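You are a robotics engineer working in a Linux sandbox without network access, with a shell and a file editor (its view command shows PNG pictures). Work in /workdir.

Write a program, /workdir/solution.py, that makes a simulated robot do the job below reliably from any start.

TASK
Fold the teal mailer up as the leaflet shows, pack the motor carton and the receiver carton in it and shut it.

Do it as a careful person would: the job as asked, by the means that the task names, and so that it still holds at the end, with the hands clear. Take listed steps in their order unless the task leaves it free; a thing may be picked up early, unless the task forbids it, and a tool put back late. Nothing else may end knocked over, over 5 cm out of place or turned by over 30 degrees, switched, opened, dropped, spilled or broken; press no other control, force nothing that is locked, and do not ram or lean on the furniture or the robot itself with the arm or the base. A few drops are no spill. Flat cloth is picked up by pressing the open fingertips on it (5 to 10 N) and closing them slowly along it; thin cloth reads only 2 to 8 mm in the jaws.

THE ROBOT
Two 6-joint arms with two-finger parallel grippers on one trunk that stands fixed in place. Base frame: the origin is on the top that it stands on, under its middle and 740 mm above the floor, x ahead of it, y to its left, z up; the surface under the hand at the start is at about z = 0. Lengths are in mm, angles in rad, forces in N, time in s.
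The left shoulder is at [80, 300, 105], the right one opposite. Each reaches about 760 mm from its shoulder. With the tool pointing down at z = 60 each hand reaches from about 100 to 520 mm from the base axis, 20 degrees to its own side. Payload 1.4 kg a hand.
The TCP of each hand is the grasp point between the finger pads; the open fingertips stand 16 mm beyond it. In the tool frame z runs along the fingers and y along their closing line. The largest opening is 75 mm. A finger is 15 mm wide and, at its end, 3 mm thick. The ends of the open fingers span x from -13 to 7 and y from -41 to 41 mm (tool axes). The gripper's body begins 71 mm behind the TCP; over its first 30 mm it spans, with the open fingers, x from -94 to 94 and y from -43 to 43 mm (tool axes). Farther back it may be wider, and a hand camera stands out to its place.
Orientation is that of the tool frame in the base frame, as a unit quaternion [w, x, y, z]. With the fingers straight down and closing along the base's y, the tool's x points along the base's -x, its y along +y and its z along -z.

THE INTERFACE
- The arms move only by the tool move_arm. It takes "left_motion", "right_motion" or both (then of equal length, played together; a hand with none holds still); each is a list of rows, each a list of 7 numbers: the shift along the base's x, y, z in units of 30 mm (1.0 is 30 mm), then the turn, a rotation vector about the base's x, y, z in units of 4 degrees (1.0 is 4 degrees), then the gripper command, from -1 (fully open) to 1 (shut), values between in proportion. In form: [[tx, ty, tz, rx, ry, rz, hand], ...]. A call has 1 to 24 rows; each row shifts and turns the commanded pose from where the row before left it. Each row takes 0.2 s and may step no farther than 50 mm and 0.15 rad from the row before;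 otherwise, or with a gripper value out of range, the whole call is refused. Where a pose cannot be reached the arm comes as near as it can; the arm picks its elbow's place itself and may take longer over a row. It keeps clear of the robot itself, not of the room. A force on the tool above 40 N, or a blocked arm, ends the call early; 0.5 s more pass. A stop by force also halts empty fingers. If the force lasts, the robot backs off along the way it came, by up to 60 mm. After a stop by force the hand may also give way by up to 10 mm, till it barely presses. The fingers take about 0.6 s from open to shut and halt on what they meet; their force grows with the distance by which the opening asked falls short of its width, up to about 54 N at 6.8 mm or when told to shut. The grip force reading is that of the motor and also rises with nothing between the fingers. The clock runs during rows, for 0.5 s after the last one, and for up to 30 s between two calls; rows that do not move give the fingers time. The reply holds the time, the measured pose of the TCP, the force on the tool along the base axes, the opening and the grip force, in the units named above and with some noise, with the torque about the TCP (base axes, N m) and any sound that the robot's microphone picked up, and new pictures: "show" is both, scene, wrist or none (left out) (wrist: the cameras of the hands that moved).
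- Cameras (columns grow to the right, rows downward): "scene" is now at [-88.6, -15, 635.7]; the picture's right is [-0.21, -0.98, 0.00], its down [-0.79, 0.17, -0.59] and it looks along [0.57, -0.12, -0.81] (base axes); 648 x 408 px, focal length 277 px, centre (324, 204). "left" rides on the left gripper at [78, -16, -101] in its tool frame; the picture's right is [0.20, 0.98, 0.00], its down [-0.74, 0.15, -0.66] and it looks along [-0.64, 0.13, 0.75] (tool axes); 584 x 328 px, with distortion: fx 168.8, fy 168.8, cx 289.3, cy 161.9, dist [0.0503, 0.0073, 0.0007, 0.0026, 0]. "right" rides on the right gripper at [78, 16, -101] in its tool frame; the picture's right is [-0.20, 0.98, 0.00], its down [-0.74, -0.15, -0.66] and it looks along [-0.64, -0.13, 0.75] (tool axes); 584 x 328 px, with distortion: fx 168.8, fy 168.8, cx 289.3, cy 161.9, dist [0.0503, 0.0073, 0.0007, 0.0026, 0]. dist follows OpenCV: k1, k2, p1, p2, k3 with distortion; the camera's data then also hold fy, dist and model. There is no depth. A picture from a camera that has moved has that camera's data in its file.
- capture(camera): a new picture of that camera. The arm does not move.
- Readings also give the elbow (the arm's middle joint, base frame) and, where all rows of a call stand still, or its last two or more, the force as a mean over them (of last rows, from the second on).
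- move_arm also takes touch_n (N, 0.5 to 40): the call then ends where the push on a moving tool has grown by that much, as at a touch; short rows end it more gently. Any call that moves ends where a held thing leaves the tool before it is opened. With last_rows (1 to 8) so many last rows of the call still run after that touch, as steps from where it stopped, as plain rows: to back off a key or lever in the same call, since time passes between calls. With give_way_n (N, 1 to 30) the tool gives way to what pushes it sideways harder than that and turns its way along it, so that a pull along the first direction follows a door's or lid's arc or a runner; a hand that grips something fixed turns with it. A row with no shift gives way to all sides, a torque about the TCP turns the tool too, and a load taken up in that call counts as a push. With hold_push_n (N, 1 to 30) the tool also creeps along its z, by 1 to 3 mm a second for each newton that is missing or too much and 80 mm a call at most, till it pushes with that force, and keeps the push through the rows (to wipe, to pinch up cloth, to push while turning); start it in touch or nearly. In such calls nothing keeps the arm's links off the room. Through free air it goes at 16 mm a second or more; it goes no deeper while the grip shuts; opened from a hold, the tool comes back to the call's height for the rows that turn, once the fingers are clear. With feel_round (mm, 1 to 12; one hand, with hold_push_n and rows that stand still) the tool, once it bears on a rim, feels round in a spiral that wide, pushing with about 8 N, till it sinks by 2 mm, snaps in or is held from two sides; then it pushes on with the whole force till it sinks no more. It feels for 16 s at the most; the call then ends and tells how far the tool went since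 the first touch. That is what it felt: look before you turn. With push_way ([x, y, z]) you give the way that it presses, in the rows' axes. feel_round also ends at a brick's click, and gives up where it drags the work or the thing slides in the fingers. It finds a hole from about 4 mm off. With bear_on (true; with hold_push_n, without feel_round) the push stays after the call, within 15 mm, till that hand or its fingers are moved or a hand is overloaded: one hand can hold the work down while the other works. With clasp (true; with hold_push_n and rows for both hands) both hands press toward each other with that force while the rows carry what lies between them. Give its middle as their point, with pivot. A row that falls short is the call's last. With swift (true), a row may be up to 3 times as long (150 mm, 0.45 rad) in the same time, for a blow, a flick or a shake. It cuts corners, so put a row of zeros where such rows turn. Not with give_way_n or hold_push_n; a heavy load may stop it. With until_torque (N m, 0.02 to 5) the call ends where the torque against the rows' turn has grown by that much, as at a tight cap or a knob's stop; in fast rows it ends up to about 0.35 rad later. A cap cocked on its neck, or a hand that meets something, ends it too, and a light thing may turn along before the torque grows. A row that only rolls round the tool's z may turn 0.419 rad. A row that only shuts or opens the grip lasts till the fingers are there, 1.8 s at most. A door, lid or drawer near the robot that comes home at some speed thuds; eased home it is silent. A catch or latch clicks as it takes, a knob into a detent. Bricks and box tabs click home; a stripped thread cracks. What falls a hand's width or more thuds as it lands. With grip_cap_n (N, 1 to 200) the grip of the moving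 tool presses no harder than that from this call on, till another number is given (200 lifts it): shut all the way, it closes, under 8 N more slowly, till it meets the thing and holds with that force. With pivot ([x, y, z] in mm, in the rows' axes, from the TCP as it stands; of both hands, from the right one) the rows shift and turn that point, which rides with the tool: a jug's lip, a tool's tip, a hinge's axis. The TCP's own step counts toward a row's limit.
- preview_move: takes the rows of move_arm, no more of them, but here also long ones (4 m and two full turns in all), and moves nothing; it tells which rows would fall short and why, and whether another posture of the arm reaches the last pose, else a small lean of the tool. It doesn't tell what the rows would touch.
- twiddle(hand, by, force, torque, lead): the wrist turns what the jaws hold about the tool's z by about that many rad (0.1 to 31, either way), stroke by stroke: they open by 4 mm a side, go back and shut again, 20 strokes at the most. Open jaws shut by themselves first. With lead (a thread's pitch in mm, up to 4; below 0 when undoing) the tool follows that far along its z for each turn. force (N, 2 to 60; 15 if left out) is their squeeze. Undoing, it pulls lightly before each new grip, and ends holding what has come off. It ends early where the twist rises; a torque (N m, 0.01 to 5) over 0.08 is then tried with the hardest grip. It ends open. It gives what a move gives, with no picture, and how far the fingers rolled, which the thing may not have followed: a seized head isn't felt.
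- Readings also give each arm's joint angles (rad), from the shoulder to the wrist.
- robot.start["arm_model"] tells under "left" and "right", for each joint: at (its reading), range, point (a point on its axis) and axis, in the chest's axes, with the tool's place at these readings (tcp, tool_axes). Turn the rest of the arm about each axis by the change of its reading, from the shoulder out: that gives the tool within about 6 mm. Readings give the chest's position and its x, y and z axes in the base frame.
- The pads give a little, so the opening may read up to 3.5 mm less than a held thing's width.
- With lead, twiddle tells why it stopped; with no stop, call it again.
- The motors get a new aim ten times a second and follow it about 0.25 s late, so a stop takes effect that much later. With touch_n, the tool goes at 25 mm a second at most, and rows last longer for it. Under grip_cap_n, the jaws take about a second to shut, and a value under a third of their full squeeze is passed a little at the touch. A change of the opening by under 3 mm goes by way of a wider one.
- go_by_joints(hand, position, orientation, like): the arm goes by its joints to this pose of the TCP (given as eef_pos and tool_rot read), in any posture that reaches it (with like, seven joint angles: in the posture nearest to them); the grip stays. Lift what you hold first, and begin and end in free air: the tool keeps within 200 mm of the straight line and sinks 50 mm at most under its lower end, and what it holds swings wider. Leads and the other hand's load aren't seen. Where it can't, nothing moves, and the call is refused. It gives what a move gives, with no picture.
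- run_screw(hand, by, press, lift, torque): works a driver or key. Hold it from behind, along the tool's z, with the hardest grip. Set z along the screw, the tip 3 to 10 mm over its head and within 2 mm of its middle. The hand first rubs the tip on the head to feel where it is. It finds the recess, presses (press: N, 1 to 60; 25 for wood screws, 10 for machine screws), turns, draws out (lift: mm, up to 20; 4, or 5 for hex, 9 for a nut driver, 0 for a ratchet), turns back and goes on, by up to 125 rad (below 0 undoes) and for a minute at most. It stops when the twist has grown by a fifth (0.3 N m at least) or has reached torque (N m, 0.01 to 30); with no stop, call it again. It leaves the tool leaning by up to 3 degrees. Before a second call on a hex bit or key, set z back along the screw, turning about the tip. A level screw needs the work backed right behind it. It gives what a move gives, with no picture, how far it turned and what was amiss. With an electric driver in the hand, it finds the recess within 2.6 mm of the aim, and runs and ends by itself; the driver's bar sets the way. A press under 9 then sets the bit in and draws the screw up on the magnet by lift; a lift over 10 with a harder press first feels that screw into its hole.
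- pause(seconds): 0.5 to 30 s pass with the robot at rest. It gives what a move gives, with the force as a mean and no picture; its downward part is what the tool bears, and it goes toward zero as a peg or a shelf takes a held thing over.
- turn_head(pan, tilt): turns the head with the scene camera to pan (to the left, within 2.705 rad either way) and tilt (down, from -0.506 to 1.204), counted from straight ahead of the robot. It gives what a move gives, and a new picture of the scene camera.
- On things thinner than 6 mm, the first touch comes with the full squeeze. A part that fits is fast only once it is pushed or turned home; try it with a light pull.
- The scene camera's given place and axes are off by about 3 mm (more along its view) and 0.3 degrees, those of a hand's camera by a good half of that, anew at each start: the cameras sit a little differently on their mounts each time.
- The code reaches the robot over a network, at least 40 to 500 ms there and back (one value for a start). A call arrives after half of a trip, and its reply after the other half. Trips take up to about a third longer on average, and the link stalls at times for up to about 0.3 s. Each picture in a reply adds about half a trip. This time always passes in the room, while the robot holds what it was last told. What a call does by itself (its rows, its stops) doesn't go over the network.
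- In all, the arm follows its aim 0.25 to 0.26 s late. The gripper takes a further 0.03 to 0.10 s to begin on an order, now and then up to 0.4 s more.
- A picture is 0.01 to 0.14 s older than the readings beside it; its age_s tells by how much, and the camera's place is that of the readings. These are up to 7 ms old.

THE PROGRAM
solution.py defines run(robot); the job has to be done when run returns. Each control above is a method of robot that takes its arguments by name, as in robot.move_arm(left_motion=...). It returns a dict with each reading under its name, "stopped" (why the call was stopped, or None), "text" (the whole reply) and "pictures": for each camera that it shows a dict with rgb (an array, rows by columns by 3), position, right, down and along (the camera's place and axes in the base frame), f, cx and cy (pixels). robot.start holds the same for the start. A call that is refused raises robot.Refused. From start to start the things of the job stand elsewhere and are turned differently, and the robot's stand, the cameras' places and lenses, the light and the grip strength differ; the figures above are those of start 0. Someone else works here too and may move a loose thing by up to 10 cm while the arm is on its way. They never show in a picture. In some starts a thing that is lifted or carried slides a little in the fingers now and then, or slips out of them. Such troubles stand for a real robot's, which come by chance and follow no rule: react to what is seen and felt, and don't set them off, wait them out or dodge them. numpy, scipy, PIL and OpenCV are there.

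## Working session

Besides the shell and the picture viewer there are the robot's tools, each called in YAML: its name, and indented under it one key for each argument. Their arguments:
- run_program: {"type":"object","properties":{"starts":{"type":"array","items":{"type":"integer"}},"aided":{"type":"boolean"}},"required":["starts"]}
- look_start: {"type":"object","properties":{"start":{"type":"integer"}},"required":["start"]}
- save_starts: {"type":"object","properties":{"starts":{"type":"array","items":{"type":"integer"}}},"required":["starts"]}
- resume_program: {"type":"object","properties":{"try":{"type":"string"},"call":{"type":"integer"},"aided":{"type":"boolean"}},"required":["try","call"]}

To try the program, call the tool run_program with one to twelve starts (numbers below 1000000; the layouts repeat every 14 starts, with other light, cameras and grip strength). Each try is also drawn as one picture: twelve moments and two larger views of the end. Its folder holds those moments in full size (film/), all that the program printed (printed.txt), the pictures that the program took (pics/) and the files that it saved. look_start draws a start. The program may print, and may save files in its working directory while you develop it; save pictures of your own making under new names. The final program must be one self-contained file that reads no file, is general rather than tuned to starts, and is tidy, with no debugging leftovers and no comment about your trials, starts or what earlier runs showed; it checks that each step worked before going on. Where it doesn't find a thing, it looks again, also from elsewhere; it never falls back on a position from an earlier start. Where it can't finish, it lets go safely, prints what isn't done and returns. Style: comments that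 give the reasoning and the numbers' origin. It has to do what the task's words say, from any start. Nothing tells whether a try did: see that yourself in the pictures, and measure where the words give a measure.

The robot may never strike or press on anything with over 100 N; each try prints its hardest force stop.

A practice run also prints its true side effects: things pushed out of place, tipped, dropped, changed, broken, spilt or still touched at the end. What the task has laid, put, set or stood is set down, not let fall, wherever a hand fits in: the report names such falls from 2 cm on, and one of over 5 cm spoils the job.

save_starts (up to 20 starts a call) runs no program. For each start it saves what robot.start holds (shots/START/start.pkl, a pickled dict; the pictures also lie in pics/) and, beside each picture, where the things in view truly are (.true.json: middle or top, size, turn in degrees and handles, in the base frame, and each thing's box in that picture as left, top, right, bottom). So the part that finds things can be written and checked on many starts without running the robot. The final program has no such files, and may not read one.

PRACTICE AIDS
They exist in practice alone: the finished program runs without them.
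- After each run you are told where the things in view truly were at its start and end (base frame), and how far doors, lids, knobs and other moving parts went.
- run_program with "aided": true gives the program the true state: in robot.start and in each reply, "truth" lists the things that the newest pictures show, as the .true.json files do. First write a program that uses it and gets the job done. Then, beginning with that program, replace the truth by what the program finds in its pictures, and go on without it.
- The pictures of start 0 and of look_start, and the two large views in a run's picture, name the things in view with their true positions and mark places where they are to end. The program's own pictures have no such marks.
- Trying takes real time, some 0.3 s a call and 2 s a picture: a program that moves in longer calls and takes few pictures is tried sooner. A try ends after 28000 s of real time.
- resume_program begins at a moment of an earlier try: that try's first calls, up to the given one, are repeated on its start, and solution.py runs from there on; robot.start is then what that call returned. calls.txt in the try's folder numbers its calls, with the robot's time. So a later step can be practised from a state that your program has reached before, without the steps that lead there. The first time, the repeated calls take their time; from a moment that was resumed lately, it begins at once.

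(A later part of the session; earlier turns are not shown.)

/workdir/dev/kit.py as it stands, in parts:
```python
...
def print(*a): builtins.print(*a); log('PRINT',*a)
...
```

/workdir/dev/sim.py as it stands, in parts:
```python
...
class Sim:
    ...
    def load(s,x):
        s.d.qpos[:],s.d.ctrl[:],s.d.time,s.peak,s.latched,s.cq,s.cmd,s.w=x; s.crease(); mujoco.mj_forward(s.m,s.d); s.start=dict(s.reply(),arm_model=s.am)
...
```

```bash
cd /workdir; cat dev/sim.py; ls runs | tail -30; ls runs/062_start1 | head -30
```

```text
import os,sys,pickle,numpy as np,mujoco,cv2
from scipy.spatial import ConvexHull
from scipy.spatial.transform import Rotation as Rot
sys.path.insert(0,'/workdir/src')
from a_core import Arm,turn,turn_between,JOINTS
# box frame here: u toward lid, v left.  name:(parent,hinge point,axis,polygon)
def panels():
    P={}
    rect=lambda u0,u1,v0,v1:[(u0,v0),(u1,v0),(u1,v1),(u0,v1)]
    P['base']=(None,(0,0),None,rect(-49,49,-83,83),0)
    P['front']=('base',(-49,0),(0,1,0),rect(-109.5,-49,-80,80),160)
    P['back']=('base',(49,0),(0,-1,0),rect(49,110,-80,80),160)
    P['lid']=('back',(110,0),(0,-1,0),rect(110,203.5,-72.5,72.5),145)
    h=[(203.5,67.3),(238,67),(247,64),(253.5,58.5),(257.5,51),(259,42)]
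    P['tuck']=('lid',(203.5,0),(0,-1,0),h+[(u,-v) for u,v in h[::-1]],134)
    for n,s in(('L',1),('R',-1)):
        m=lambda pts:[(u,s*v) for u,v in pts]
        ear=[(52,80),(107.3,80),(106.5,100.5),(91.5,124.3),(57,124.3),(52.5,120)]
        P[n+'fe']=('front',(0,s*79.7),(s,0,0),m([(-u,v) for u,v in ear]),55)
        P[n+'be']=('back',(0,s*79.7),(s,0,0),m(ear),55)
        P[n+'out']=('base',(0,s*83.3),(s,0,0),m(rect(-49.8,49.8,83.3,144.3)),98)
        P[n+'top']=(n+'out',(0,s*144.3),(s,0,0),m(rect(-45.8,45.8,144.3,151)),92)
        P[n+'in']=(n+'top',(0,s*151),(s,0,0),m([(-45.8,151),(45.8,151),(42.8,209.8),(-42.8,209.8)]),92)
        P[n+'wing']=('lid',(0,s*71.4),(s,0,0),m([(113,71.5),(115,80.8),(118.6,90.5),(125.3,100.5),(132.6,108.5),(146.6,119.8),(154.3,124),(179,124),(197.5,72.5)]),85)
    return P
PAN=panels()
MY=1.3; MU=0.38
f3=lambda v:' '.join(f'{x/1000:.6f}' for x in np.ravel(v))
def cyl(a,b,r,n=10):
    a=np.array(a,float);b=np.array(b,float);d=b-a;d/=np.linalg.norm(d);e=np.cross(d,[.3,.5,.8]);e/=np.linalg.norm(e);f=np.cross(d,e)
    return np.array([p+r*(np.cos(t)*e+np.sin(t)*f) for p in(a,b) for t in np.arange(n)*2*np.pi/n])
def box(x0,x1,y0,y1,z0,z1): return np.array([(x,y,z) for x in(x0,x1) for y in(y0,y1) for z in(z0,z1)],float)
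SEC=[(15.5,-4,3,3),(0,-13,7,6),(-15,-28,7,11),(-30,-48,8,17),(-45,-88,8,23),(-65,-90,10,25)]
class Sim:
    class Refused(Exception): pass
    def __init__(s,place=(230,0,0),edge=305,cartons=((220,330,0),(220,-380,0)),err=None,start=6,angles=None):
        d0=pickle.load(open(f'/workdir/shots/{start}/start.pkl','rb')); s.am=d0['arm_model']
        s.arm={h:Arm(s.am[h],np.array([0,0,105.])) for h in('left','right')}
        s.err=err or {h:np.zeros(6) for h in s.arm}
        s.mesh={}; A=[]
        def G(name,V,col,extra=''):
            s.mesh[name]=(np.array(V,float),col); A.append(f'<mesh name="{name}" vertex="{f3(V)}"/>')
            return f'<geom name="{name}" type="mesh" mesh="{name}" {extra}/>'
        W=G('table',box(-300,edge,-700,450,-30,0),(190,205,210),'friction="1" contype="1" conaffinity="14"').replace('type="mesh" mesh="table"',f'type="box" pos="{f3([edge/2-150,-125,-15])}" size="{f3([edge/2+150,575,15])}"')+G('pole',cyl((0,0,40),(0,0,500),20),(120,90,90),'contype="1" conaffinity="14"')
        act=''
        for h,a in s.arm.items():
            ct='contype="2" conaffinity="13"' if h=='left' else 'contype="4" conaffinity="11"'
            T=lambda V:a.tcp+np.asarray(V,float)@a.R.T; pt,ax=a.points,a.axes; sg=-1 if h=='left' else 1
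            out=-a.R[:,0]; k=(70,70,70); wh=(225,225,225)
            geo=[[('l1',cyl(pt[0]*[1,1,0]+[0,0,25],pt[1]+[-10,0,30],48),k)],[('l2',cyl(pt[1],pt[2],33),wh)],[('l3',cyl(pt[2]+[0,0,50],pt[3],26),wh),('el',cyl(pt[2]+[0,-40,20],pt[2]+[0,40,20],55),k)],
             [('l4',cyl(pt[3]-ax[3]*40,pt[3]+ax[3]*40,32),k),('m5',cyl(T([-72,0,-175]),T([-132,0,-175]),36),k)],[('m6',cyl(T([-44,0,-143]),T([-44,0,-200]),29),k)],
             [('body',cyl(T([-44,0,-80]),T([-44,0,-143]),29),k),('rail',T(box(-92,12,-43,43,-83,-65)),k),('mot',T(box(-90,-70,-18,18,-106,-83)),k),('stalk',cyl(T([-20,0,-119]),T([85,16*sg,-114]),7,6),k),('cam',T(cyl([78,16*sg,-101],[96,19*sg,-122],19,6)),k)]]
            x=''
            for i in range(6):
                x+=f'<body name="{h}{i}" gravcomp="1"><inertial pos="{f3(pt[min(i+1,5)])}" mass="{[.5,1,1,.4,.4,.5][i]}" diaginertia=".002 .002 .002"/><joint name="{h}{i}" pos="{f3(pt[i])}" axis="{f3(ax[i]*1000)}" ref="{a.at[i]}" armature="{[.03,.03,.03,.004,.004,.004][i]}" damping="{[5,5,5,1,1,1][i]}" frictionloss="{[.35,.84,.9,.11,.087,.05][i]}" solreffriction="0.004 1" solimpfriction="0.99 0.999 0.001"/>'
                for n,V,c in geo[i]: x+=G(h+'_'+n,V,c,ct)
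                act+=f'<position name="{h}{i}" joint="{h}{i}" kp="{[80,80,80,10,10,10][i]}"/>'
            for n,y in(('a',1),('b',-1)):
                x+=f'<body name="{h}f{n}" gravcomp="1"><inertial pos="{f3(a.tcp)}" mass=".1" diaginertia="1e-4 1e-4 1e-4"/><joint name="{h}f{n}" type="slide" axis="{f3(a.R[:,1]*y*1000)}" armature="0.5" damping="120"/>'
                for j in range(5):
                    V=[(xx,y*yy,z-(1.5 if j==0 and z>10 else 0)) for z,x0,x1,t in SEC[j:j+2] for xx in(x0,x1) for yy in(1.0 if j==0 else 1.6,t+0.6)]
                    x+=G(f'{h}_f{n}{j}',T(V),(60,60,60),ct+' friction="0.3"')
                x+=G(f'{h}_pad{n}',T([(xx,y*yy,z) for z,x0,x1 in((15.7,-4,3),(-20,-22,7)) for xx in(x0,x1) for yy in(0,2.5)]),(30,30,140),ct+' friction="1.1" priority="2" condim="4"').replace(f'type="mesh" mesh="{h}_pad{n}"',f'type="box" pos="{f3(T([-0.5,y*1.5,4]))}" xyaxes="{f3(a.R.T[:2]*1000)}" size="{f3([4.5,1.5,11.7])}"')+'</body>'
                act+=f'<position name="{h}f{n}" joint="{h}f{n}" kp="16000" forcerange="-30 30"/>'
            W+=x+'</body>'*6
        def pan(n):
            par,hp,axis,poly,wid=PAN[n]; V=[(u,v,z) for u,v in poly for z in(0,3)]
            x=f'<body name="{n}"'+(f' pos="{f3([place[0],place[1],0])}" euler="0 0 {np.radians(place[2])}"><freejoint name="box"/>' if par is None else f'><joint name="{n}" pos="{f3([*hp,1.5])}" axis="{f3(np.array(axis)*1000)}" range="{-0.52 if n[1:] in("fe","be") else -1.6} {2.58 if n in("front","back") else 3.08}" armature="5e-5" damping="{wid*1.5e-5}" frictionloss="{0.13*MY*wid/1000}" solreffriction="0.004 1" solimpfriction="0.99 0.999 0.001"/>')
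            g=G(n,V,(150,160,30),f'density="170" friction="{MU}" priority="1" contype="8" conaffinity="15"')
            if n in('base','front','back','lid') or n[1:] in('out','top'): V=np.array(V); g=g.replace(f'type="mesh" mesh="{n}"',f'type="box" pos="{f3(V.mean(0))}" size="{f3(np.ptp(V,axis=0)/2)}"')
            x+=g
            return x+''.join(pan(c) for c in PAN if PAN[c][0]==n)+'</body>'
        W+=pan('base')
        for n,c,sz,col in(('receiver',cartons[0],(35,23,17),(200,90,30)),('motor',cartons[1],(31,22,20),(40,120,240))):
            W+=f'<body name="{n}" pos="{f3([c[0],c[1],c[3] if len(c)>3 else 0])}" euler="0 0 {np.radians(c[2])}"><freejoint/>'+G(n,box(-sz[0],sz[0],-sz[1],sz[1],0,sz[2]),col,'mass="0.04" friction="0.4" priority="1" contype="8" conaffinity="15"')+'</body>'
        ex=''.join(f'<exclude body1="{n}out" body2="{n}in"/>' for n in 'LR')
        eq=''.join(f'<joint joint1="{h}fa" joint2="{h}fb" solref="0.004 1"/>' for h in s.arm)
        xml=f'<mujoco><compiler angle="radian"/><option timestep="0.002" integrator="implicitfast" cone="elliptic" impratio="20"><flag multiccd="enable"/></option><default><geom solref="0.006 1" solimp="0.95 0.99 0.001"/></default><asset>{"".join(A)}</asset><worldbody>{W}</worldbody><contact>{ex}</contact><equality>{eq}</equality><actuator>{act}</actuator></mujoco>'
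        s.m=m=mujoco.MjModel.from_xml_string(xml); s.d=d=mujoco.MjData(m); j=m.joint('box').dofadr[0]; m.dof_armature[j:j+6]=[.1,.1,.1,4e-4,4e-4,4e-4]; mujoco.mj_setConst(m,d)
        s.hn=[n for n in PAN if PAN[n][0]]; s.hj=np.array([m.joint(n).id for n in s.hn]); s.hq=m.jnt_qposadr[s.hj]; s.My=np.array([MY*PAN[n][4]/1000 for n in s.hn]); s.peak=np.zeros(len(s.hn)); s.low=np.zeros(len(s.hn))
        for n,a in (angles or {}).items(): i=s.hn.index(n); d.qpos[s.hq[i]]=np.radians(a); s.peak[i]=np.radians(a+7)/0.6*(a>0)
        s.qa={h:[m.joint(f'{h}{i}').qposadr[0] for i in range(6)] for h in s.arm}; s.ua={h:[m.actuator(f'{h}{i}').id for i in range(6)] for h in s.arm}
        s.cq={}; s.cmd={}; s.w={}
        for h,a in s.arm.items():
            s.cq[h]=a.at.copy(); s.cmd[h]=a.pose(a.at); s.w[h]=75.; d.qpos[s.qa[h]]=a.at+s.err[h]; d.ctrl[s.ua[h]]=a.at+s.err[h]
            for n in 'ab': d.joint(f'{h}f{n}').qpos=.0375; d.actuator(f'{h}f{n}').ctrl=.0375
        s.faces={}
        for n,(V,c) in s.mesh.items():
            Hh=ConvexHull(V); fs={}
            for sim,e in zip(Hh.simplices,Hh.equations): fs.setdefault(tuple(np.round(e,2)),set()).update(sim)
            out=[]
            for e,idx in fs.items():
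                idx=list(idx); nrm=np.array(e[:3]); Q=V[idx]-V[idx].mean(0); a=Q[0]/np.linalg.norm(Q[0]); out.append((np.array(idx)[np.argsort(np.arctan2(Q@np.cross(nrm,a),Q@a))],nrm))
            s.faces[n]=out
        s.gn=[m.geom(i).name for i in range(m.ngeom)]; s.frames=[]; s.touch={}; s.latched={'L':False,'R':False}; s.cap=54
        s.advance(0.3,{}); s.start=dict(s.reply(),arm_model=s.am)
    def crease(s):
        q=s.d.qpos[s.hq]; s.peak=np.maximum(s.peak,q); y=np.radians(15)
        rest=np.clip(np.minimum(s.peak-y,0.6*s.peak-0.25),0,9); k=0.87*s.My/np.maximum(s.peak-rest,y)
        s.m.jnt_stiffness[s.hj]=k; s.m.qpos_spring[s.hq]=rest
        for n in 'LR':
            i=[s.hn.index(n+x) for x in('out','top','in')]
            if not s.latched[n] and abs(q[i[0]]-1.57)<.15 and q[i[1]]+q[i[2]]>3.06: s.latched[n]=True; s.touch['click '+n]=1
            if s.latched[n]: s.m.dof_frictionloss[[s.m.joint(x).dofadr[0] for x in('front','back')]]=0.07
            if s.latched[n]: s.m.jnt_stiffness[s.hj[i]]=2; s.m.qpos_spring[s.hq[i]]=1.571
    def advance(s,T,tg):
        d=s.d; n=int(T/0.01+.5); u0=d.ctrl.copy(); u1=u0.copy(); f=np.zeros(6)
        for h,q in tg.items(): u1[s.ua[h]]=q+s.err[h]
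        for i in range(n):
            for h in s.arm:
                d.ctrl[s.ua[h]]=(u0+(u1-u0)*(i+1)/n)[s.ua[h]]
                for c in 'ab': a=d.actuator(f'{h}f{c}'); a.ctrl+=np.clip((s.w[h]/2000 if s.w[h]>0.1 else -.0034)-a.ctrl,-.000625,.000625)
            s.crease(); mujoco.mj_step(s.m,d,5)
            if i%5==4:
                F={}
                for j,(a,b) in enumerate(d.contact.geom):
                    a,b=sorted((s.gn[a],s.gn[b]),key=lambda x:'_' not in x)
                    if '_' in a:
                        mujoco.mj_contactForce(s.m,d,j,f); k=(a[0]+a[a.index('_'):]).replace('pada','pad').replace('padb','pad').replace('_fa','_f').replace('_fb','_f')+'/'+b; F[k]=F.get(k,0)+f[0]
                for k,v in F.items(): s.touch[k]=max(s.touch.get(k,0),v)
    def place(s):
        b=s.d.body('base'); R=b.xmat.reshape(3,3); return np.array([*b.xpos[:2]*1000,np.degrees(np.arctan2(R[1,0],R[0,0]))]),np.degrees(np.arccos(min(1,R[2,2])))
    def angles(s): return dict(zip(s.hn,np.degrees(s.d.qpos[s.hq])))
    def reply(s):
        r={'stopped':None,'text':'','t':s.d.time,'chest position':[0,0,105.],'pictures':{}}
        for h,a in s.arm.items():
            q=s.d.qpos[s.qa[h]]-s.err[h]; p,R=a.pose(q); x,y,z,w=Rot.from_matrix(R).as_quat()
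            r.update({h+'_eef_pos':p,h+'_tool_rot':[w,x,y,z],h+'_joint angles':[q[0],q[1],0,*q[2:]],h+'_width':max(0,round(2000*s.d.joint(h+'fa').qpos[0],1))})
        return r
    def move_arm(s,left_motion=None,right_motion=None,grip_cap_n=None,**kw):
        M={h:v for h,v in(('left',left_motion),('right',right_motion)) if v}
        for h in M:
            if grip_cap_n:
                for c in 'ab': s.m.actuator(f'{h}f{c}').forcerange=np.array([-1,1])*min(54,grip_cap_n)
        for i in range(len(next(iter(M.values())))):
            for h,rows in M.items():
                r=np.array(rows[i]); p,R=s.cmd[h]; s.cmd[h]=(p+30*r[:3],turn(np.radians(4*r[3:6]))@R); s.cq[h]=s.arm[h].solve(*s.cmd[h],s.cq[h])[0]; s.w[h]=(1-r[6])*37.5
            s.advance(0.2,{h:s.cq[h] for h in M}); s.snap()
        s.advance(0.3,{}); s.snap(); return s.reply()
    def turn_head(s,**k): return s.reply()
    def capture(s,**k): return s.reply()
    def pause(s,seconds): s.advance(seconds,{}); return s.reply()
    def snap(s): s.frames.append((s.d.time,s.d.xpos.copy()*1000,s.d.xmat.copy()))
    def save(s): return (s.d.qpos.copy(),s.d.ctrl.copy(),s.d.time,s.peak.copy(),dict(s.latched),dict(s.cq),dict(s.cmd),dict(s.w))
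    def load(s,x):
        s.d.qpos[:],s.d.ctrl[:],s.d.time,s.peak,s.latched,s.cq,s.cmd,s.w=x; s.crease(); mujoco.mj_forward(s.m,s.d); s.start=dict(s.reply(),arm_model=s.am)
    def render(s,fr,az,el,c=(230,0,70),sc=1.0,size=(380,300),hide=()):
        t,xp,xm=fr; al=-np.array([np.cos(np.radians(el))*np.cos(np.radians(az)),np.cos(np.radians(el))*np.sin(np.radians(az)),np.sin(np.radians(el))]); ri=np.array([-np.sin(np.radians(az)),np.cos(np.radians(az)),0]); dn=np.cross(al,ri); C=np.array([ri,dn,al])
        w,h=size; im=np.full((h,w,3),255,np.uint8); Z=np.full((h,w),1e9); L=np.array([-.4,.3,.85])
        for n,(V,col) in s.mesh.items():
            if n=='pole' or n[-3:] in('_l1','_l2','_el','_l3') or any(n.startswith(x) for x in hide): continue
            b=s.m.geom(n).bodyid[0]; R=xm[b].reshape(3,3); X=(V@R.T+xp[b]-c)@C.T*sc+[w/2,h/2,0]
            for idx,nr in s.faces[n]:
                nw=R@nr; nc=C@nw
                if nc[2]>-0.02: continue
                Q=X[idx]; x0,y0=np.maximum(np.floor(Q[:,:2].min(0)).astype(int),0); x1,y1=np.minimum(np.ceil(Q[:,:2].max(0)).astype(int)+1,[w,h])
                if x1<=x0 or y1<=y0: continue
                mk=np.zeros((y1-y0,x1-x0),np.uint8); pts=np.round((Q[:,:2]-[x0,y0])*16).astype(np.int32); cv2.fillConvexPoly(mk,pts,1,8,4); cv2.polylines(mk,[pts],True,2,1,8,4)
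                yy,xx=np.mgrid[y0:y1,x0:x1]; z=np.clip(Q[0,2]-(nc[0]*(xx-Q[0,0])+nc[1]*(yy-Q[0,1]))/nc[2],Q[:,2].min(),Q[:,2].max()); k=(mk>0)&(z<Z[y0:y1,x0:x1]); Z[y0:y1,x0:x1][k]=z[k]
                cc=np.clip(np.array(col)*(0.85+0.35*(nw@L))+25,0,255); im[y0:y1,x0:x1][k]=cc; im[y0:y1,x0:x1][k&(mk==2)]=cc*0.6
        cv2.putText(im,f'{t:.1f}',(2,12),0,0.45,(0,0,255),1); return im
    def film(s,times,views,out='/workdir/tmp/m.png',cols=4,**k):
        T=np.array([f[0] for f in s.frames]); ims=[s.render(s.frames[np.abs(T-t).argmin()],*v,**k) for t in times for v in views]
        ims+=[ims[0]*0]*(-len(ims)%cols); cv2.imwrite(out,np.vstack([np.hstack(ims[i:i+cols]) for i in range(0,len(ims),cols)]))
if __name__=='__main__':
    import time
    s=Sim(); t=time.time(); s.move_arm(left_motion=[[-.3,-.7,0,0,0,0,1]]*10); print(time.time()-t,s.place(),s.angles(),s.touch); s.film([2.6],[(180,40),(90,5)],cols=2,sc=0.8)
042_start6
043_start6
044_start6
045_start6
046_start6
047_start6
048_start6
049_start6
050_start6
051_start6
052_start6
053_start6
054_start6
055_start6
056_start6
057_start6
058_start6
059_start6
060_start0
060_start4
060_start7
060_start8
061_start0
061_start12
061_start6
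061_start8
062_start1
062_start2
062_start3
062_start4
calls.txt
ck.pkl
film
film.png
log.txt
look002.pkl
look003.pkl
look004.pkl
look005.pkl
look006.pkl
look007.pkl
look008.pkl
look009.pkl
look010.pkl
look011.pkl
look012.pkl
look013.pkl
look015.pkl
look016.pkl
look017.pkl
look019.pkl
look029.pkl
look036.pkl
look041.pkl
look043.pkl
look044.pkl
look045.pkl
look053.pkl
look054.pkl
look056.pkl
```

```bash
cd /workdir; for s in 1 2 3 4; do echo "--- $s"; awk '/folding the left side/{p=1} p' runs/062_start$s/log.txt | cut -c1-230 | grep -v TEXT | head -24; done; cat runs/062_start1/calls.txt | head -5
```

```text
--- 1
== #141 t312 real 789 folding the left side
#147 t325 right_back_wall [257. -75. -13.] err [-1.1 -0.3 -0.2] tilt 0 back=80(-2)
   peek#151 side_wall:1365 [257. -76. -13.] 0 l [ -9. 195.  15.] F [-0. -1. -1.] w 0.0 back=78 front=90 Lbe=90 Lfe=83 Linner=5 Louter=10 Ltop=6 Rbe=89 Rfe=82
   peek#153 side_wall:1366 [257. -76. -13.] 0 l [-10.  81. 113.] F [ 0. -2. -1.] w 0.0 Lfe=89 Louter=86
#154 t336 side_wall [257. -76. -13.] err [-0.8  0.3 -0.5] tilt 0 Lfe=89(+1) Linner=7(-9) Louter=86(+9) Ltop=8(-9)
   peek#157 side_wall:1382 [257. -76. -13.] 0 l [-10.  59.  33.] F [ 0.  0. -2.] w 54.2 Linner=60 Louter=90 Ltop=64
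   peek#161 side_wall:1384 [255. -66. -13.] 0 l [-14.  66.  10.] F [ 0.  0. -2.] w 30.8 front=79 Linner=86 Ltop=72
#163 t352 side_wall [255. -66. -13.] err [-1.2 -1.  -0.5] tilt 0 front=79(+1) Linner=86(-21) Louter=89(+6) Ltop=72(+17)
   OVERRIDE Linner
   peek#166 seat:1394 [255. -62. -13.] 2 l [-14.  77.  13.] F [0. 0. 1.] w 9.2 Linner=113 Ltop=66
   peek#168 seat:1396 [253. -61. -13.] 0 l [-14.  77.   6.] F [  1.  -0. -10.] w 9.2 
   peek#171 seat:1398 [256. -66. -13.] 1 l [-13.  78.   8.] F [ 0. -0. -1.] w 9.0 
   peek#174 seat:1394 [257. -66. -14.] 7 l [-14.  77.  17.] F [ 0. -0. -1.] w 9.0 
   peek#177 seat:1396 [257. -64. -14.] 0 l [-17.  77.   5.] F [ 0.  0. -8.] w 10.0 
   peek#179 seat:1398 [257. -64. -14.] 0 l [-15.  77.   5.] F [ 0. -0. -0.] w 9.8 
   peek#182 seat:1394 [257. -64. -13.] 6 l [-14.  78.  17.] F [ 0. -0. -1.] w 9.0 
   peek#184 seat:1396 [256. -62. -14.] 0 l [-17.  78.   6.] F [ 1. -0. -9.] w 9.2 
   peek#186 seat:1398 [256. -63. -14.] 0 l [-15.  78.   7.] F [ 1. -0. -1.] w 9.0 Ltop=63
   peek#189 seat:1394 [258. -65. -13.] 7 l [-15.  78.  17.] F [ 1. -0. -1.] w 8.8 Linner=117
   peek#191 seat:1396 [258. -65. -14.] 0 l [-19.  79.   7.] F [ 1. -0. -9.] w 8.8 
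   peek#193 seat:1398 [258. -65. -14.] 0 l [-18.  78.   7.] F [ 1. -0. -1.] w 8.8 
#199 t396 seat [178. 140. -30.] err [ 18.3 -62.6  45.8] tilt 34 front=78(+29) Lbe=90(-111) Linner=120(-30) Lwing=1(-19) Louter=90(+15) Ltop=60(+30) lid=-0(+3) Rfe=82(-102) Router=-0(+90) tuck=1(-14)
   OVERRIDE front Lbe Linner Lwing Louter Ltop Rfe Router tuck x y yaw
PRINT folding the left side: a pose was out of reach
--- 2
== #168 t389 real 925 folding the left side
#174 t401 right_back_wall [256. -71. -13.] err [-0.1  1.2 -0.1] tilt 0 back=80(-1)
   peek#178 side_wall:1365 [256. -73. -13.] 0 l [-13. 198.  14.] F [-0. -1. -1.] w 0.0 back=79 front=90 Lbe=89 Lfe=84 Linner=4 Louter=9 Ltop=5 Rbe=89 Rfe=86
   peek#180 side_wall:1366 [256. -73. -13.] 0 l [-13.  83. 111.] F [-1.  1.  0.] w 0.0 Lfe=89 Louter=85
#181 t413 side_wall [256. -73. -13.] err [-0.7  0.4 -0.4] tilt 0 Lfe=89(+1) Linner=7(-6) Louter=85(+5) Ltop=8(-7)
   peek#184 side_wall:1382 [256. -73. -13.] 0 l [-11.  58.  31.] F [-0.  1. -1.] w 54.2 Linner=56 Louter=90 Ltop=69
   peek#188 side_wall:1384 [254. -62. -14.] 0 l [-17.  67.   8.] F [-0.  0. -1.] w 30.6 front=80 Linner=90
#190 t429 side_wall [254. -62. -14.] err [-0.9  0.2  0.5] tilt 0 front=80(+1) Linner=90(-26) Louter=90(+1) Ltop=68(+22)
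   OVERRIDE Linner Ltop
   peek#192 seat:1394 [257. -57. -14.] 3 l [-16.  78.  13.] F [-0. -0.  2.] w 9.2 Linner=112
   peek#194 seat:1396 [256. -56. -14.] 0 l [-17.  77.   4.] F [ 0. -0. -8.] w 9.2 
   peek#197 seat:1398 [258. -59. -14.] 0 l [-17.  78.   6.] F [ 0. -0.  0.] w 9.2 
   peek#200 seat:1394 [258. -58. -14.] 5 l [-15.  78.  14.] F [-1. -0.  1.] w 9.0 Linner=116 Ltop=64
   peek#205 seat:1396 [260. -60. -13.] 0 l [-19.  77.   5.] F [ 0.  0. -7.] w 9.0 
   peek#207 seat:1398 [260. -60. -13.] 0 l [-17.  77.   6.] F [0. 0. 0.] w 9.0 
   peek#210 seat:1394 [259. -58. -13.] 5 l [-16.  78.  14.] F [-0. -0.  1.] w 9.0 
   peek#212 seat:1396 [257. -55. -14.] 0 l [-20.  77.   5.] F [ 1. -0. -8.] w 9.2 
   peek#214 seat:1398 [257. -55. -14.] 0 l [-18.  77.   6.] F [ 1. -1. -1.] w 9.2 
   peek#217 seat:1394 [261. -58. -14.] 5 l [-19.  77.  15.] F [-0. -0.  1.] w 8.6 
   peek#219 seat:1396 [260. -58. -14.] 0 l [-21.  77.   6.] F [ 1. -0. -9.] w 8.6 
   peek#221 seat:1398 [260. -58. -14.] 0 l [-19.  77.   7.] F [ 1. -0. -1.] w 8.6 
#227 t473 seat [186. 141. -30.] err [ 24.6 -62.9  46.2] tilt 31 back=78(+3) front=78(+27) Lbe=90(-78) Linner=119(-29) Lwing=1(-16) Louter=90(+15) Ltop=60(+30) lid=0(+4) Rfe=85(-105) Router=1(+94)
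   OVERRIDE front Lbe Linner Lwing Louter Ltop Rfe Router x y yaw
#232 t487 hold_front [186. 145. -30.] err [  7.  -65.   49.2] tilt 29 back=78(-4) front=78(+32) Lbe=90(-110) Linner=117(-57) Lwing=1(-22) Rfe=96(-12) Router=-32(+127)
--- 3
== #147 t344 real 850 folding the left side
#153 t357 right_back_wall [255. -66. -13.] err [-0.4  1.   0.1] tilt 0 back=75(-1)
   peek#157 side_wall:1365 [256. -69. -13.] 0 l [-15. 198.  15.] F [0. 0. 0.] w 0.0 back=73 front=90 Lbe=90 Lfe=85 Linner=5 Louter=9 Ltop=5 Rbe=89 Rfe=84
   peek#159 side_wall:1366 [256. -69. -13.] 0 l [-15.  85. 113.] F [ 2. -3. -1.] w 0.0 Lfe=89 Louter=84
#160 t370 side_wall [256. -69. -13.] err [-1.6 -0.1  0.2] tilt 0 Lfe=89(+1) Linner=7(-7) Louter=84(-1) Ltop=8(+17)
   peek#163 side_wall:1382 [256. -69. -13.] 0 l [-12.  59.  34.] F [ 1. -1. -3.] w 54.2 Linner=67 Louter=90 Ltop=56
   peek#167 side_wall:1384 [253. -58. -13.] 0 l [-17.  66.   9.] F [ 0.  0. -2.] w 30.8 front=80 Linner=94 Ltop=64 Rwing=1
#169 t387 side_wall [253. -58. -13.] err [-0.7  0.   0. ] tilt 0 front=80(+1) Linner=94(-29) Louter=89(-5) Ltop=64(+26)
   OVERRIDE Linner Ltop
   peek#171 seat:1394 [256. -54. -13.] 3 l [-16.  78.  14.] F [ 0. -0.  1.] w 9.2 Linner=117
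   peek#173 seat:1396 [255. -50. -14.] 0 l [-19.  78.   5.] F [ 1. -0. -8.] w 9.2 
   peek#176 seat:1398 [259. -55. -13.] 1 l [-17.  78.   6.] F [ 0. -0.  0.] w 9.2 
   peek#180 seat:1394 [261. -55. -13.] 4 l [-17.  78.  14.] F [-1. -0.  2.] w 9.0 back=70 Ltop=60
   peek#183 seat:1396 [260. -52. -13.] 0 l [-20.  78.   5.] F [ 0. -0. -7.] w 9.8 
   peek#185 seat:1398 [260. -52. -14.] 0 l [-21.  76.   6.] F [ 0. -0. -0.] w 9.6 
   peek#188 seat:1394 [262. -52. -13.] 4 l [-18.  77.  15.] F [-0. -1.  1.] w 9.2 
   peek#190 seat:1396 [258. -48. -14.] 0 l [-22.  78.   5.] F [ 1. -1. -9.] w 9.6 
   peek#192 seat:1398 [261. -52. -14.] 1 l [-21.  77.   7.] F [ 1. -1. -1.] w 9.2 
   peek#195 seat:1394 [262. -52. -13.] 4 l [-19.  77.  15.] F [-0. -1.  1.] w 8.6 
   peek#197 seat:1396 [261. -52. -13.] 0 l [-21.  78.   6.] F [ 1. -1. -8.] w 8.8 
   peek#199 seat:1398 [261. -52. -14.] 0 l [-22.  77.   7.] F [ 1. -1. -1.] w 8.8 
#205 t443 seat [185. 142. -30.] err [ 36.8 -55.2  41.3] tilt 31 back=66(+17) front=78(+22) Lbe=90(-65) Linner=121(-31) Lwing=1(+13) Louter=90(-1) Ltop=59(+31) lid=-0(-3) Rfe=83(-102) Router=-0(+90)
   OVERRIDE back front Lbe Linner Lwing Ltop Rfe Router x y yaw
#210 t457 hold_front [181. 146. -31.] err [ 46.5 -81.3  57.9] tilt 31 back=66(+8) front=78(+27) Lbe=90(-109) Linner=119(+2) Lwing=1(-21) Louter=90(-37) Ltop=61(-3) Rfe=98(-15)
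--- 4
== #141 t294 real 756 folding the left side
#147 t307 right_back_wall [257. -69. -13.] err [-0.6 -0.6  0. ] tilt 0 back=80(-2)
   peek#151 side_wall:1365 [255. -69. -13.] 0 l [-10. 195.  13.] F [-0. -1. -0.] w 0.0 back=78 front=90 Lbe=89 Lfe=83 Linner=5 Louter=10 Ltop=5 Rbe=89 Rfe=84
   peek#153 side_wall:1366 [255. -69. -13.] 0 l [ -8.  81. 113.] F [ 0. -1. -0.] w 0.0 Lfe=89 Louter=86
#154 t318 side_wall [255. -69. -13.] err [-0.2  0.   0. ] tilt 0 Lfe=89(+2) Linner=7(-5) Louter=86(+9) Ltop=7(-5)
   peek#157 side_wall:1382 [255. -69. -13.] 0 l [-10.  60.  32.] F [-0.  0. -2.] w 53.8 Linner=63 Louter=90 Ltop=63
PRINT folding the left side: a pose was out of reach
PRINT withdrawing the left hand: a pose was out of reach
#169 t341 look_round [256. -71. -11.] err [-0.1  0.  -0.4] tilt 0 back=74(-2) front=77(+1) Linner=32(-28) Louter=47(-2) Ltop=33(+28)
   OVERRIDE Linner Ltop
#174 t350 hold_front [253. -67. -14.] err [-0.9 -0.3  0.4] tilt 0 front=91(+0) Rfe=66(+25)
   OVERRIDE Rfe
#180 t363 right_back_wall [250. -66. -12.] err [-0.1 -0.1  0.2] tilt 0 back=80(-2) Rfe=66(+0)
   peek#184 side_wall:1365 [251. -70. -14.] 0 l [-20. 200.  19.] F [ 1. -5. -4.] w 0.0 Linner=32 Louter=47 Ltop=33 Rfe=66
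   peek#186 side_wall:1366 [251. -70. -14.] 0 l [-17.  85. 119.] F [ 2. -5. -2.] w 0.0 
#187 t374 side_wall [251. -70. -14.] err [-0.4  0.1  0.5] tilt 0 Linner=32(-1) Ltop=33(+1)
PRINT folding the left side: the left outer wall has not come up
  ELBOW 354
  ELBOW 353
#198 t389 look_round [253. -70. -13.] err [ 0.3 -0.1  0.3] tilt 0 back=73(-1) front=77(+1)
#203 t398 hold_front [251. -66. -14.] err [-0.5 -0.2  0.4] tilt 0 front=91(-0) Rfe=53(+14)
#209 t411 right_back_wall [249. -65. -12.] err [-0.6 -0.1 -0.2] tilt 0 back=80(-2)
   peek#213 side_wall:1365 [251. -69. -14.] 0 l [-21. 200.  19.] F [ 1. -6. -4.] w 0.0 Rfe=55
   peek#215 side_wall:1366 [251. -69. -14.] 0 l [-18.  84. 118.] F [ 2. -4. -1.] w 0.0 
1 3.9 s move_arm
2 5.2 s turn_head
3 5.4 s capture
4 8.1 s move_arm
5 10.6 s move_arm
```

```bash
cd /workdir; ls runs/062_start1/film; python3 -c "
import json,pickle
d=pickle.load(open('shots/6/start.pkl','rb'))
import glob
for f in glob.glob('shots/6/pics/*scene*.true.json'):
    for t in json.load(open(f)) if isinstance(json.load(open(f)),list) else json.load(open(f)).get('things',[]):
        if 'teal' in t['name']: print(t)
"
```

```text
00_0s.png
01_39s.png
02_96s.png
03_131s.png
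04_201s.png
05_292s.png
06_337s.png
07_353s.png
08_371s.png
09_387s.png
10_421s.png
11_443s.png
{'name': 'teal mailer', 'centre': [261.0, -83.0, 2.0], 'size': [166.0, 98.0, 3.0], 'yaw': 99.0, 'tilt': 0, 'foot_top_z': [0.0, 3.0], 'box': [265, 161, 335, 214]}
{'name': 'teal mailer inside', 'top': [257.0, -84.0, 3.0], 'size': [122.0, 71.0], 'yaw': 99.0}
{'name': 'teal mailer left inner wall', 'centre': [288.0, -262.0, 2.0], 'handles': [[292.0, -284.0, 2.0]], 'moves': 'turns', 'axis': [-0.99, -0.15, 0.0], 'pivot': [284.0, -232.0, 2.0], 'now': -0.0, 'shut_open': [90.0, 0.0], 'box': [339, 145, 372, 176]}
{'name': 'teal mailer left front ear', 'centre': [353.0, -171.0, 2.0], 'handles': [[352.0, -187.0, 2.0]], 'moves': 'turns', 'axis': [-0.99, -0.15, 0.0], 'pivot': [352.0, -150.0, 2.0], 'now': -0.0, 'shut_open': [90.0, 0.0], 'box': [308, 145, 329, 161]}
{'name': 'teal mailer left wall top', 'centre': [283.0, -229.0, 2.0], 'moves': 'turns', 'axis': [-0.99, -0.15, 0.0], 'pivot': [283.0, -226.0, 2.0], 'now': -0.0, 'shut_open': [90.0, 0.0], 'box': [337, 152, 355, 177]}
{'name': 'teal mailer left outer wall', 'centre': [278.0, -196.0, 2.0], 'moves': 'turns', 'axis': [-0.99, -0.15, 0.0], 'pivot': [273.0, -165.0, 2.0], 'now': -0.0, 'shut_open': [90.0, 0.0], 'box': [318, 152, 354, 187]}
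{'name': 'teal mailer left back ear', 'centre': [199.0, -195.0, 2.0], 'handles': [[205.0, -210.0, 2.0]], 'moves': 'turns', 'axis': [-0.99, -0.15, 0.0], 'pivot': [194.0, -174.0, 2.0], 'now': 0.0, 'shut_open': [90.0, 0.0], 'box': [335, 182, 356, 204]}
{'name': 'teal mailer front wall', 'centre': [339.0, -71.0, 2.0], 'moves': 'turns', 'axis': [0.15, -0.99, 0.0], 'pivot': [309.0, -76.0, 2.0], 'now': 0.0, 'shut_open': [90.0, 0.0], 'box': [257, 147, 317, 185]}
{'name': 'teal mailer right inner wall', 'centre': [233.0, 96.0, 2.0], 'handles': [[229.0, 118.0, 2.0]], 'moves': 'turns', 'axis': [0.99, 0.15, 0.0], 'pivot': [237.0, 66.0, 2.0], 'now': -0.0, 'shut_open': [90.0, 0.0], 'box': [221, 197, 255, 234]}
{'name': 'teal mailer right front ear', 'centre': [322.0, 29.0, 2.0], 'handles': [[316.0, 44.0, 2.0]], 'moves': 'turns', 'axis': [0.99, 0.15, 0.0], 'pivot': [328.0, 8.0, 2.0], 'now': -0.0, 'shut_open': [90.0, 0.0], 'box': [245, 169, 265, 191]}
{'name': 'teal mailer right wall top', 'centre': [238.0, 63.0, 2.0], 'moves': 'turns', 'axis': [0.99, 0.15, 0.0], 'pivot': [238.0, 60.0, 2.0], 'now': -0.0, 'shut_open': [90.0, 0.0], 'box': [242, 196, 257, 225]}
{'name': 'teal mailer left lid wing', 'centre': [120.0, -200.0, 2.0], 'handles': [[114.0, -223.0, 2.0]], 'moves': 'turns', 'axis': [-0.99, -0.15, 0.0], 'pivot': [118.0, -178.0, 2.0], 'now': 0.0, 'shut_open': [90.0, 0.0], 'box': [344, 205, 374, 233]}
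{'name': 'teal mailer back wall', 'centre': [182.0, -95.0, 2.0], 'moves': 'turns', 'axis': [-0.15, 0.99, 0.0], 'pivot': [212.0, -91.0, 2.0], 'now': -0.0, 'shut_open': [90.0, 0.0], 'box': [281, 187, 346, 233]}
{'name': 'teal mailer right outer wall', 'centre': [243.0, 30.0, 2.0], 'moves': 'turns', 'axis': [0.99, 0.15, 0.0], 'pivot': [248.0, -1.0, 2.0], 'now': -0.0, 'shut_open': [90.0, 0.0], 'box': [243, 185, 280, 225]}
```

```bash
cd /workdir; for r in 039 040 041 042 043 044 045 046 047 048 049; do echo "--- $r"; ls runs/${r}_start6 | tr '\n' ' ' | cut -c1-100; echo; grep -n -i "click" runs/${r}_start6/log.txt runs/${r}_start6/printed.txt 2>/dev/null | cut -c1-160 | head -3; done
```

```text
--- 039
calls.txt film film.png hist.pkl log.txt printed.txt solution.py 

--- 040
calls.txt film film.png hist.pkl log.txt printed.txt solution.py 

--- 041
calls.txt film film.png hist.pkl log.txt look122.pkl pics printed.txt solution.py 

runs/041_start6/log.txt:4:  TEXT ['heard: click']
--- 042
calls.txt film film.png hist.pkl log.txt printed.txt solution.py 

--- 043
calls.txt film film.png hist.pkl log.txt printed.txt solution.py 

--- 044
calls.txt film film.png hist.pkl log.txt printed.txt solution.py 

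--- 045
calls.txt film film.png hist.pkl log.txt printed.txt solution.py 

runs/045_start6/log.txt:9:  TEXT ['heard: click']
--- 046
calls.txt film film.png hist.pkl log.txt look111.pkl look115.pkl look118.pkl look121.pkl look124.pkl

runs/046_start6/log.txt:4:  TEXT ['heard: click']
--- 047
calls.txt film film.png hist.pkl log.txt look155.pkl look163.pkl look165.pkl look172.pkl look176.pkl

runs/047_start6/log.txt:6:  TEXT ['heard: click']
--- 048
calls.txt film film.png hist.pkl log.txt look048.pkl look056.pkl look059.pkl look066.pkl look069.pkl

runs/048_start6/log.txt:102:  TEXT ['heard: click']
--- 049
calls.txt film film.png hist.pkl log.txt look075.pkl look078.pkl look080.pkl look083.pkl look086.pkl
```

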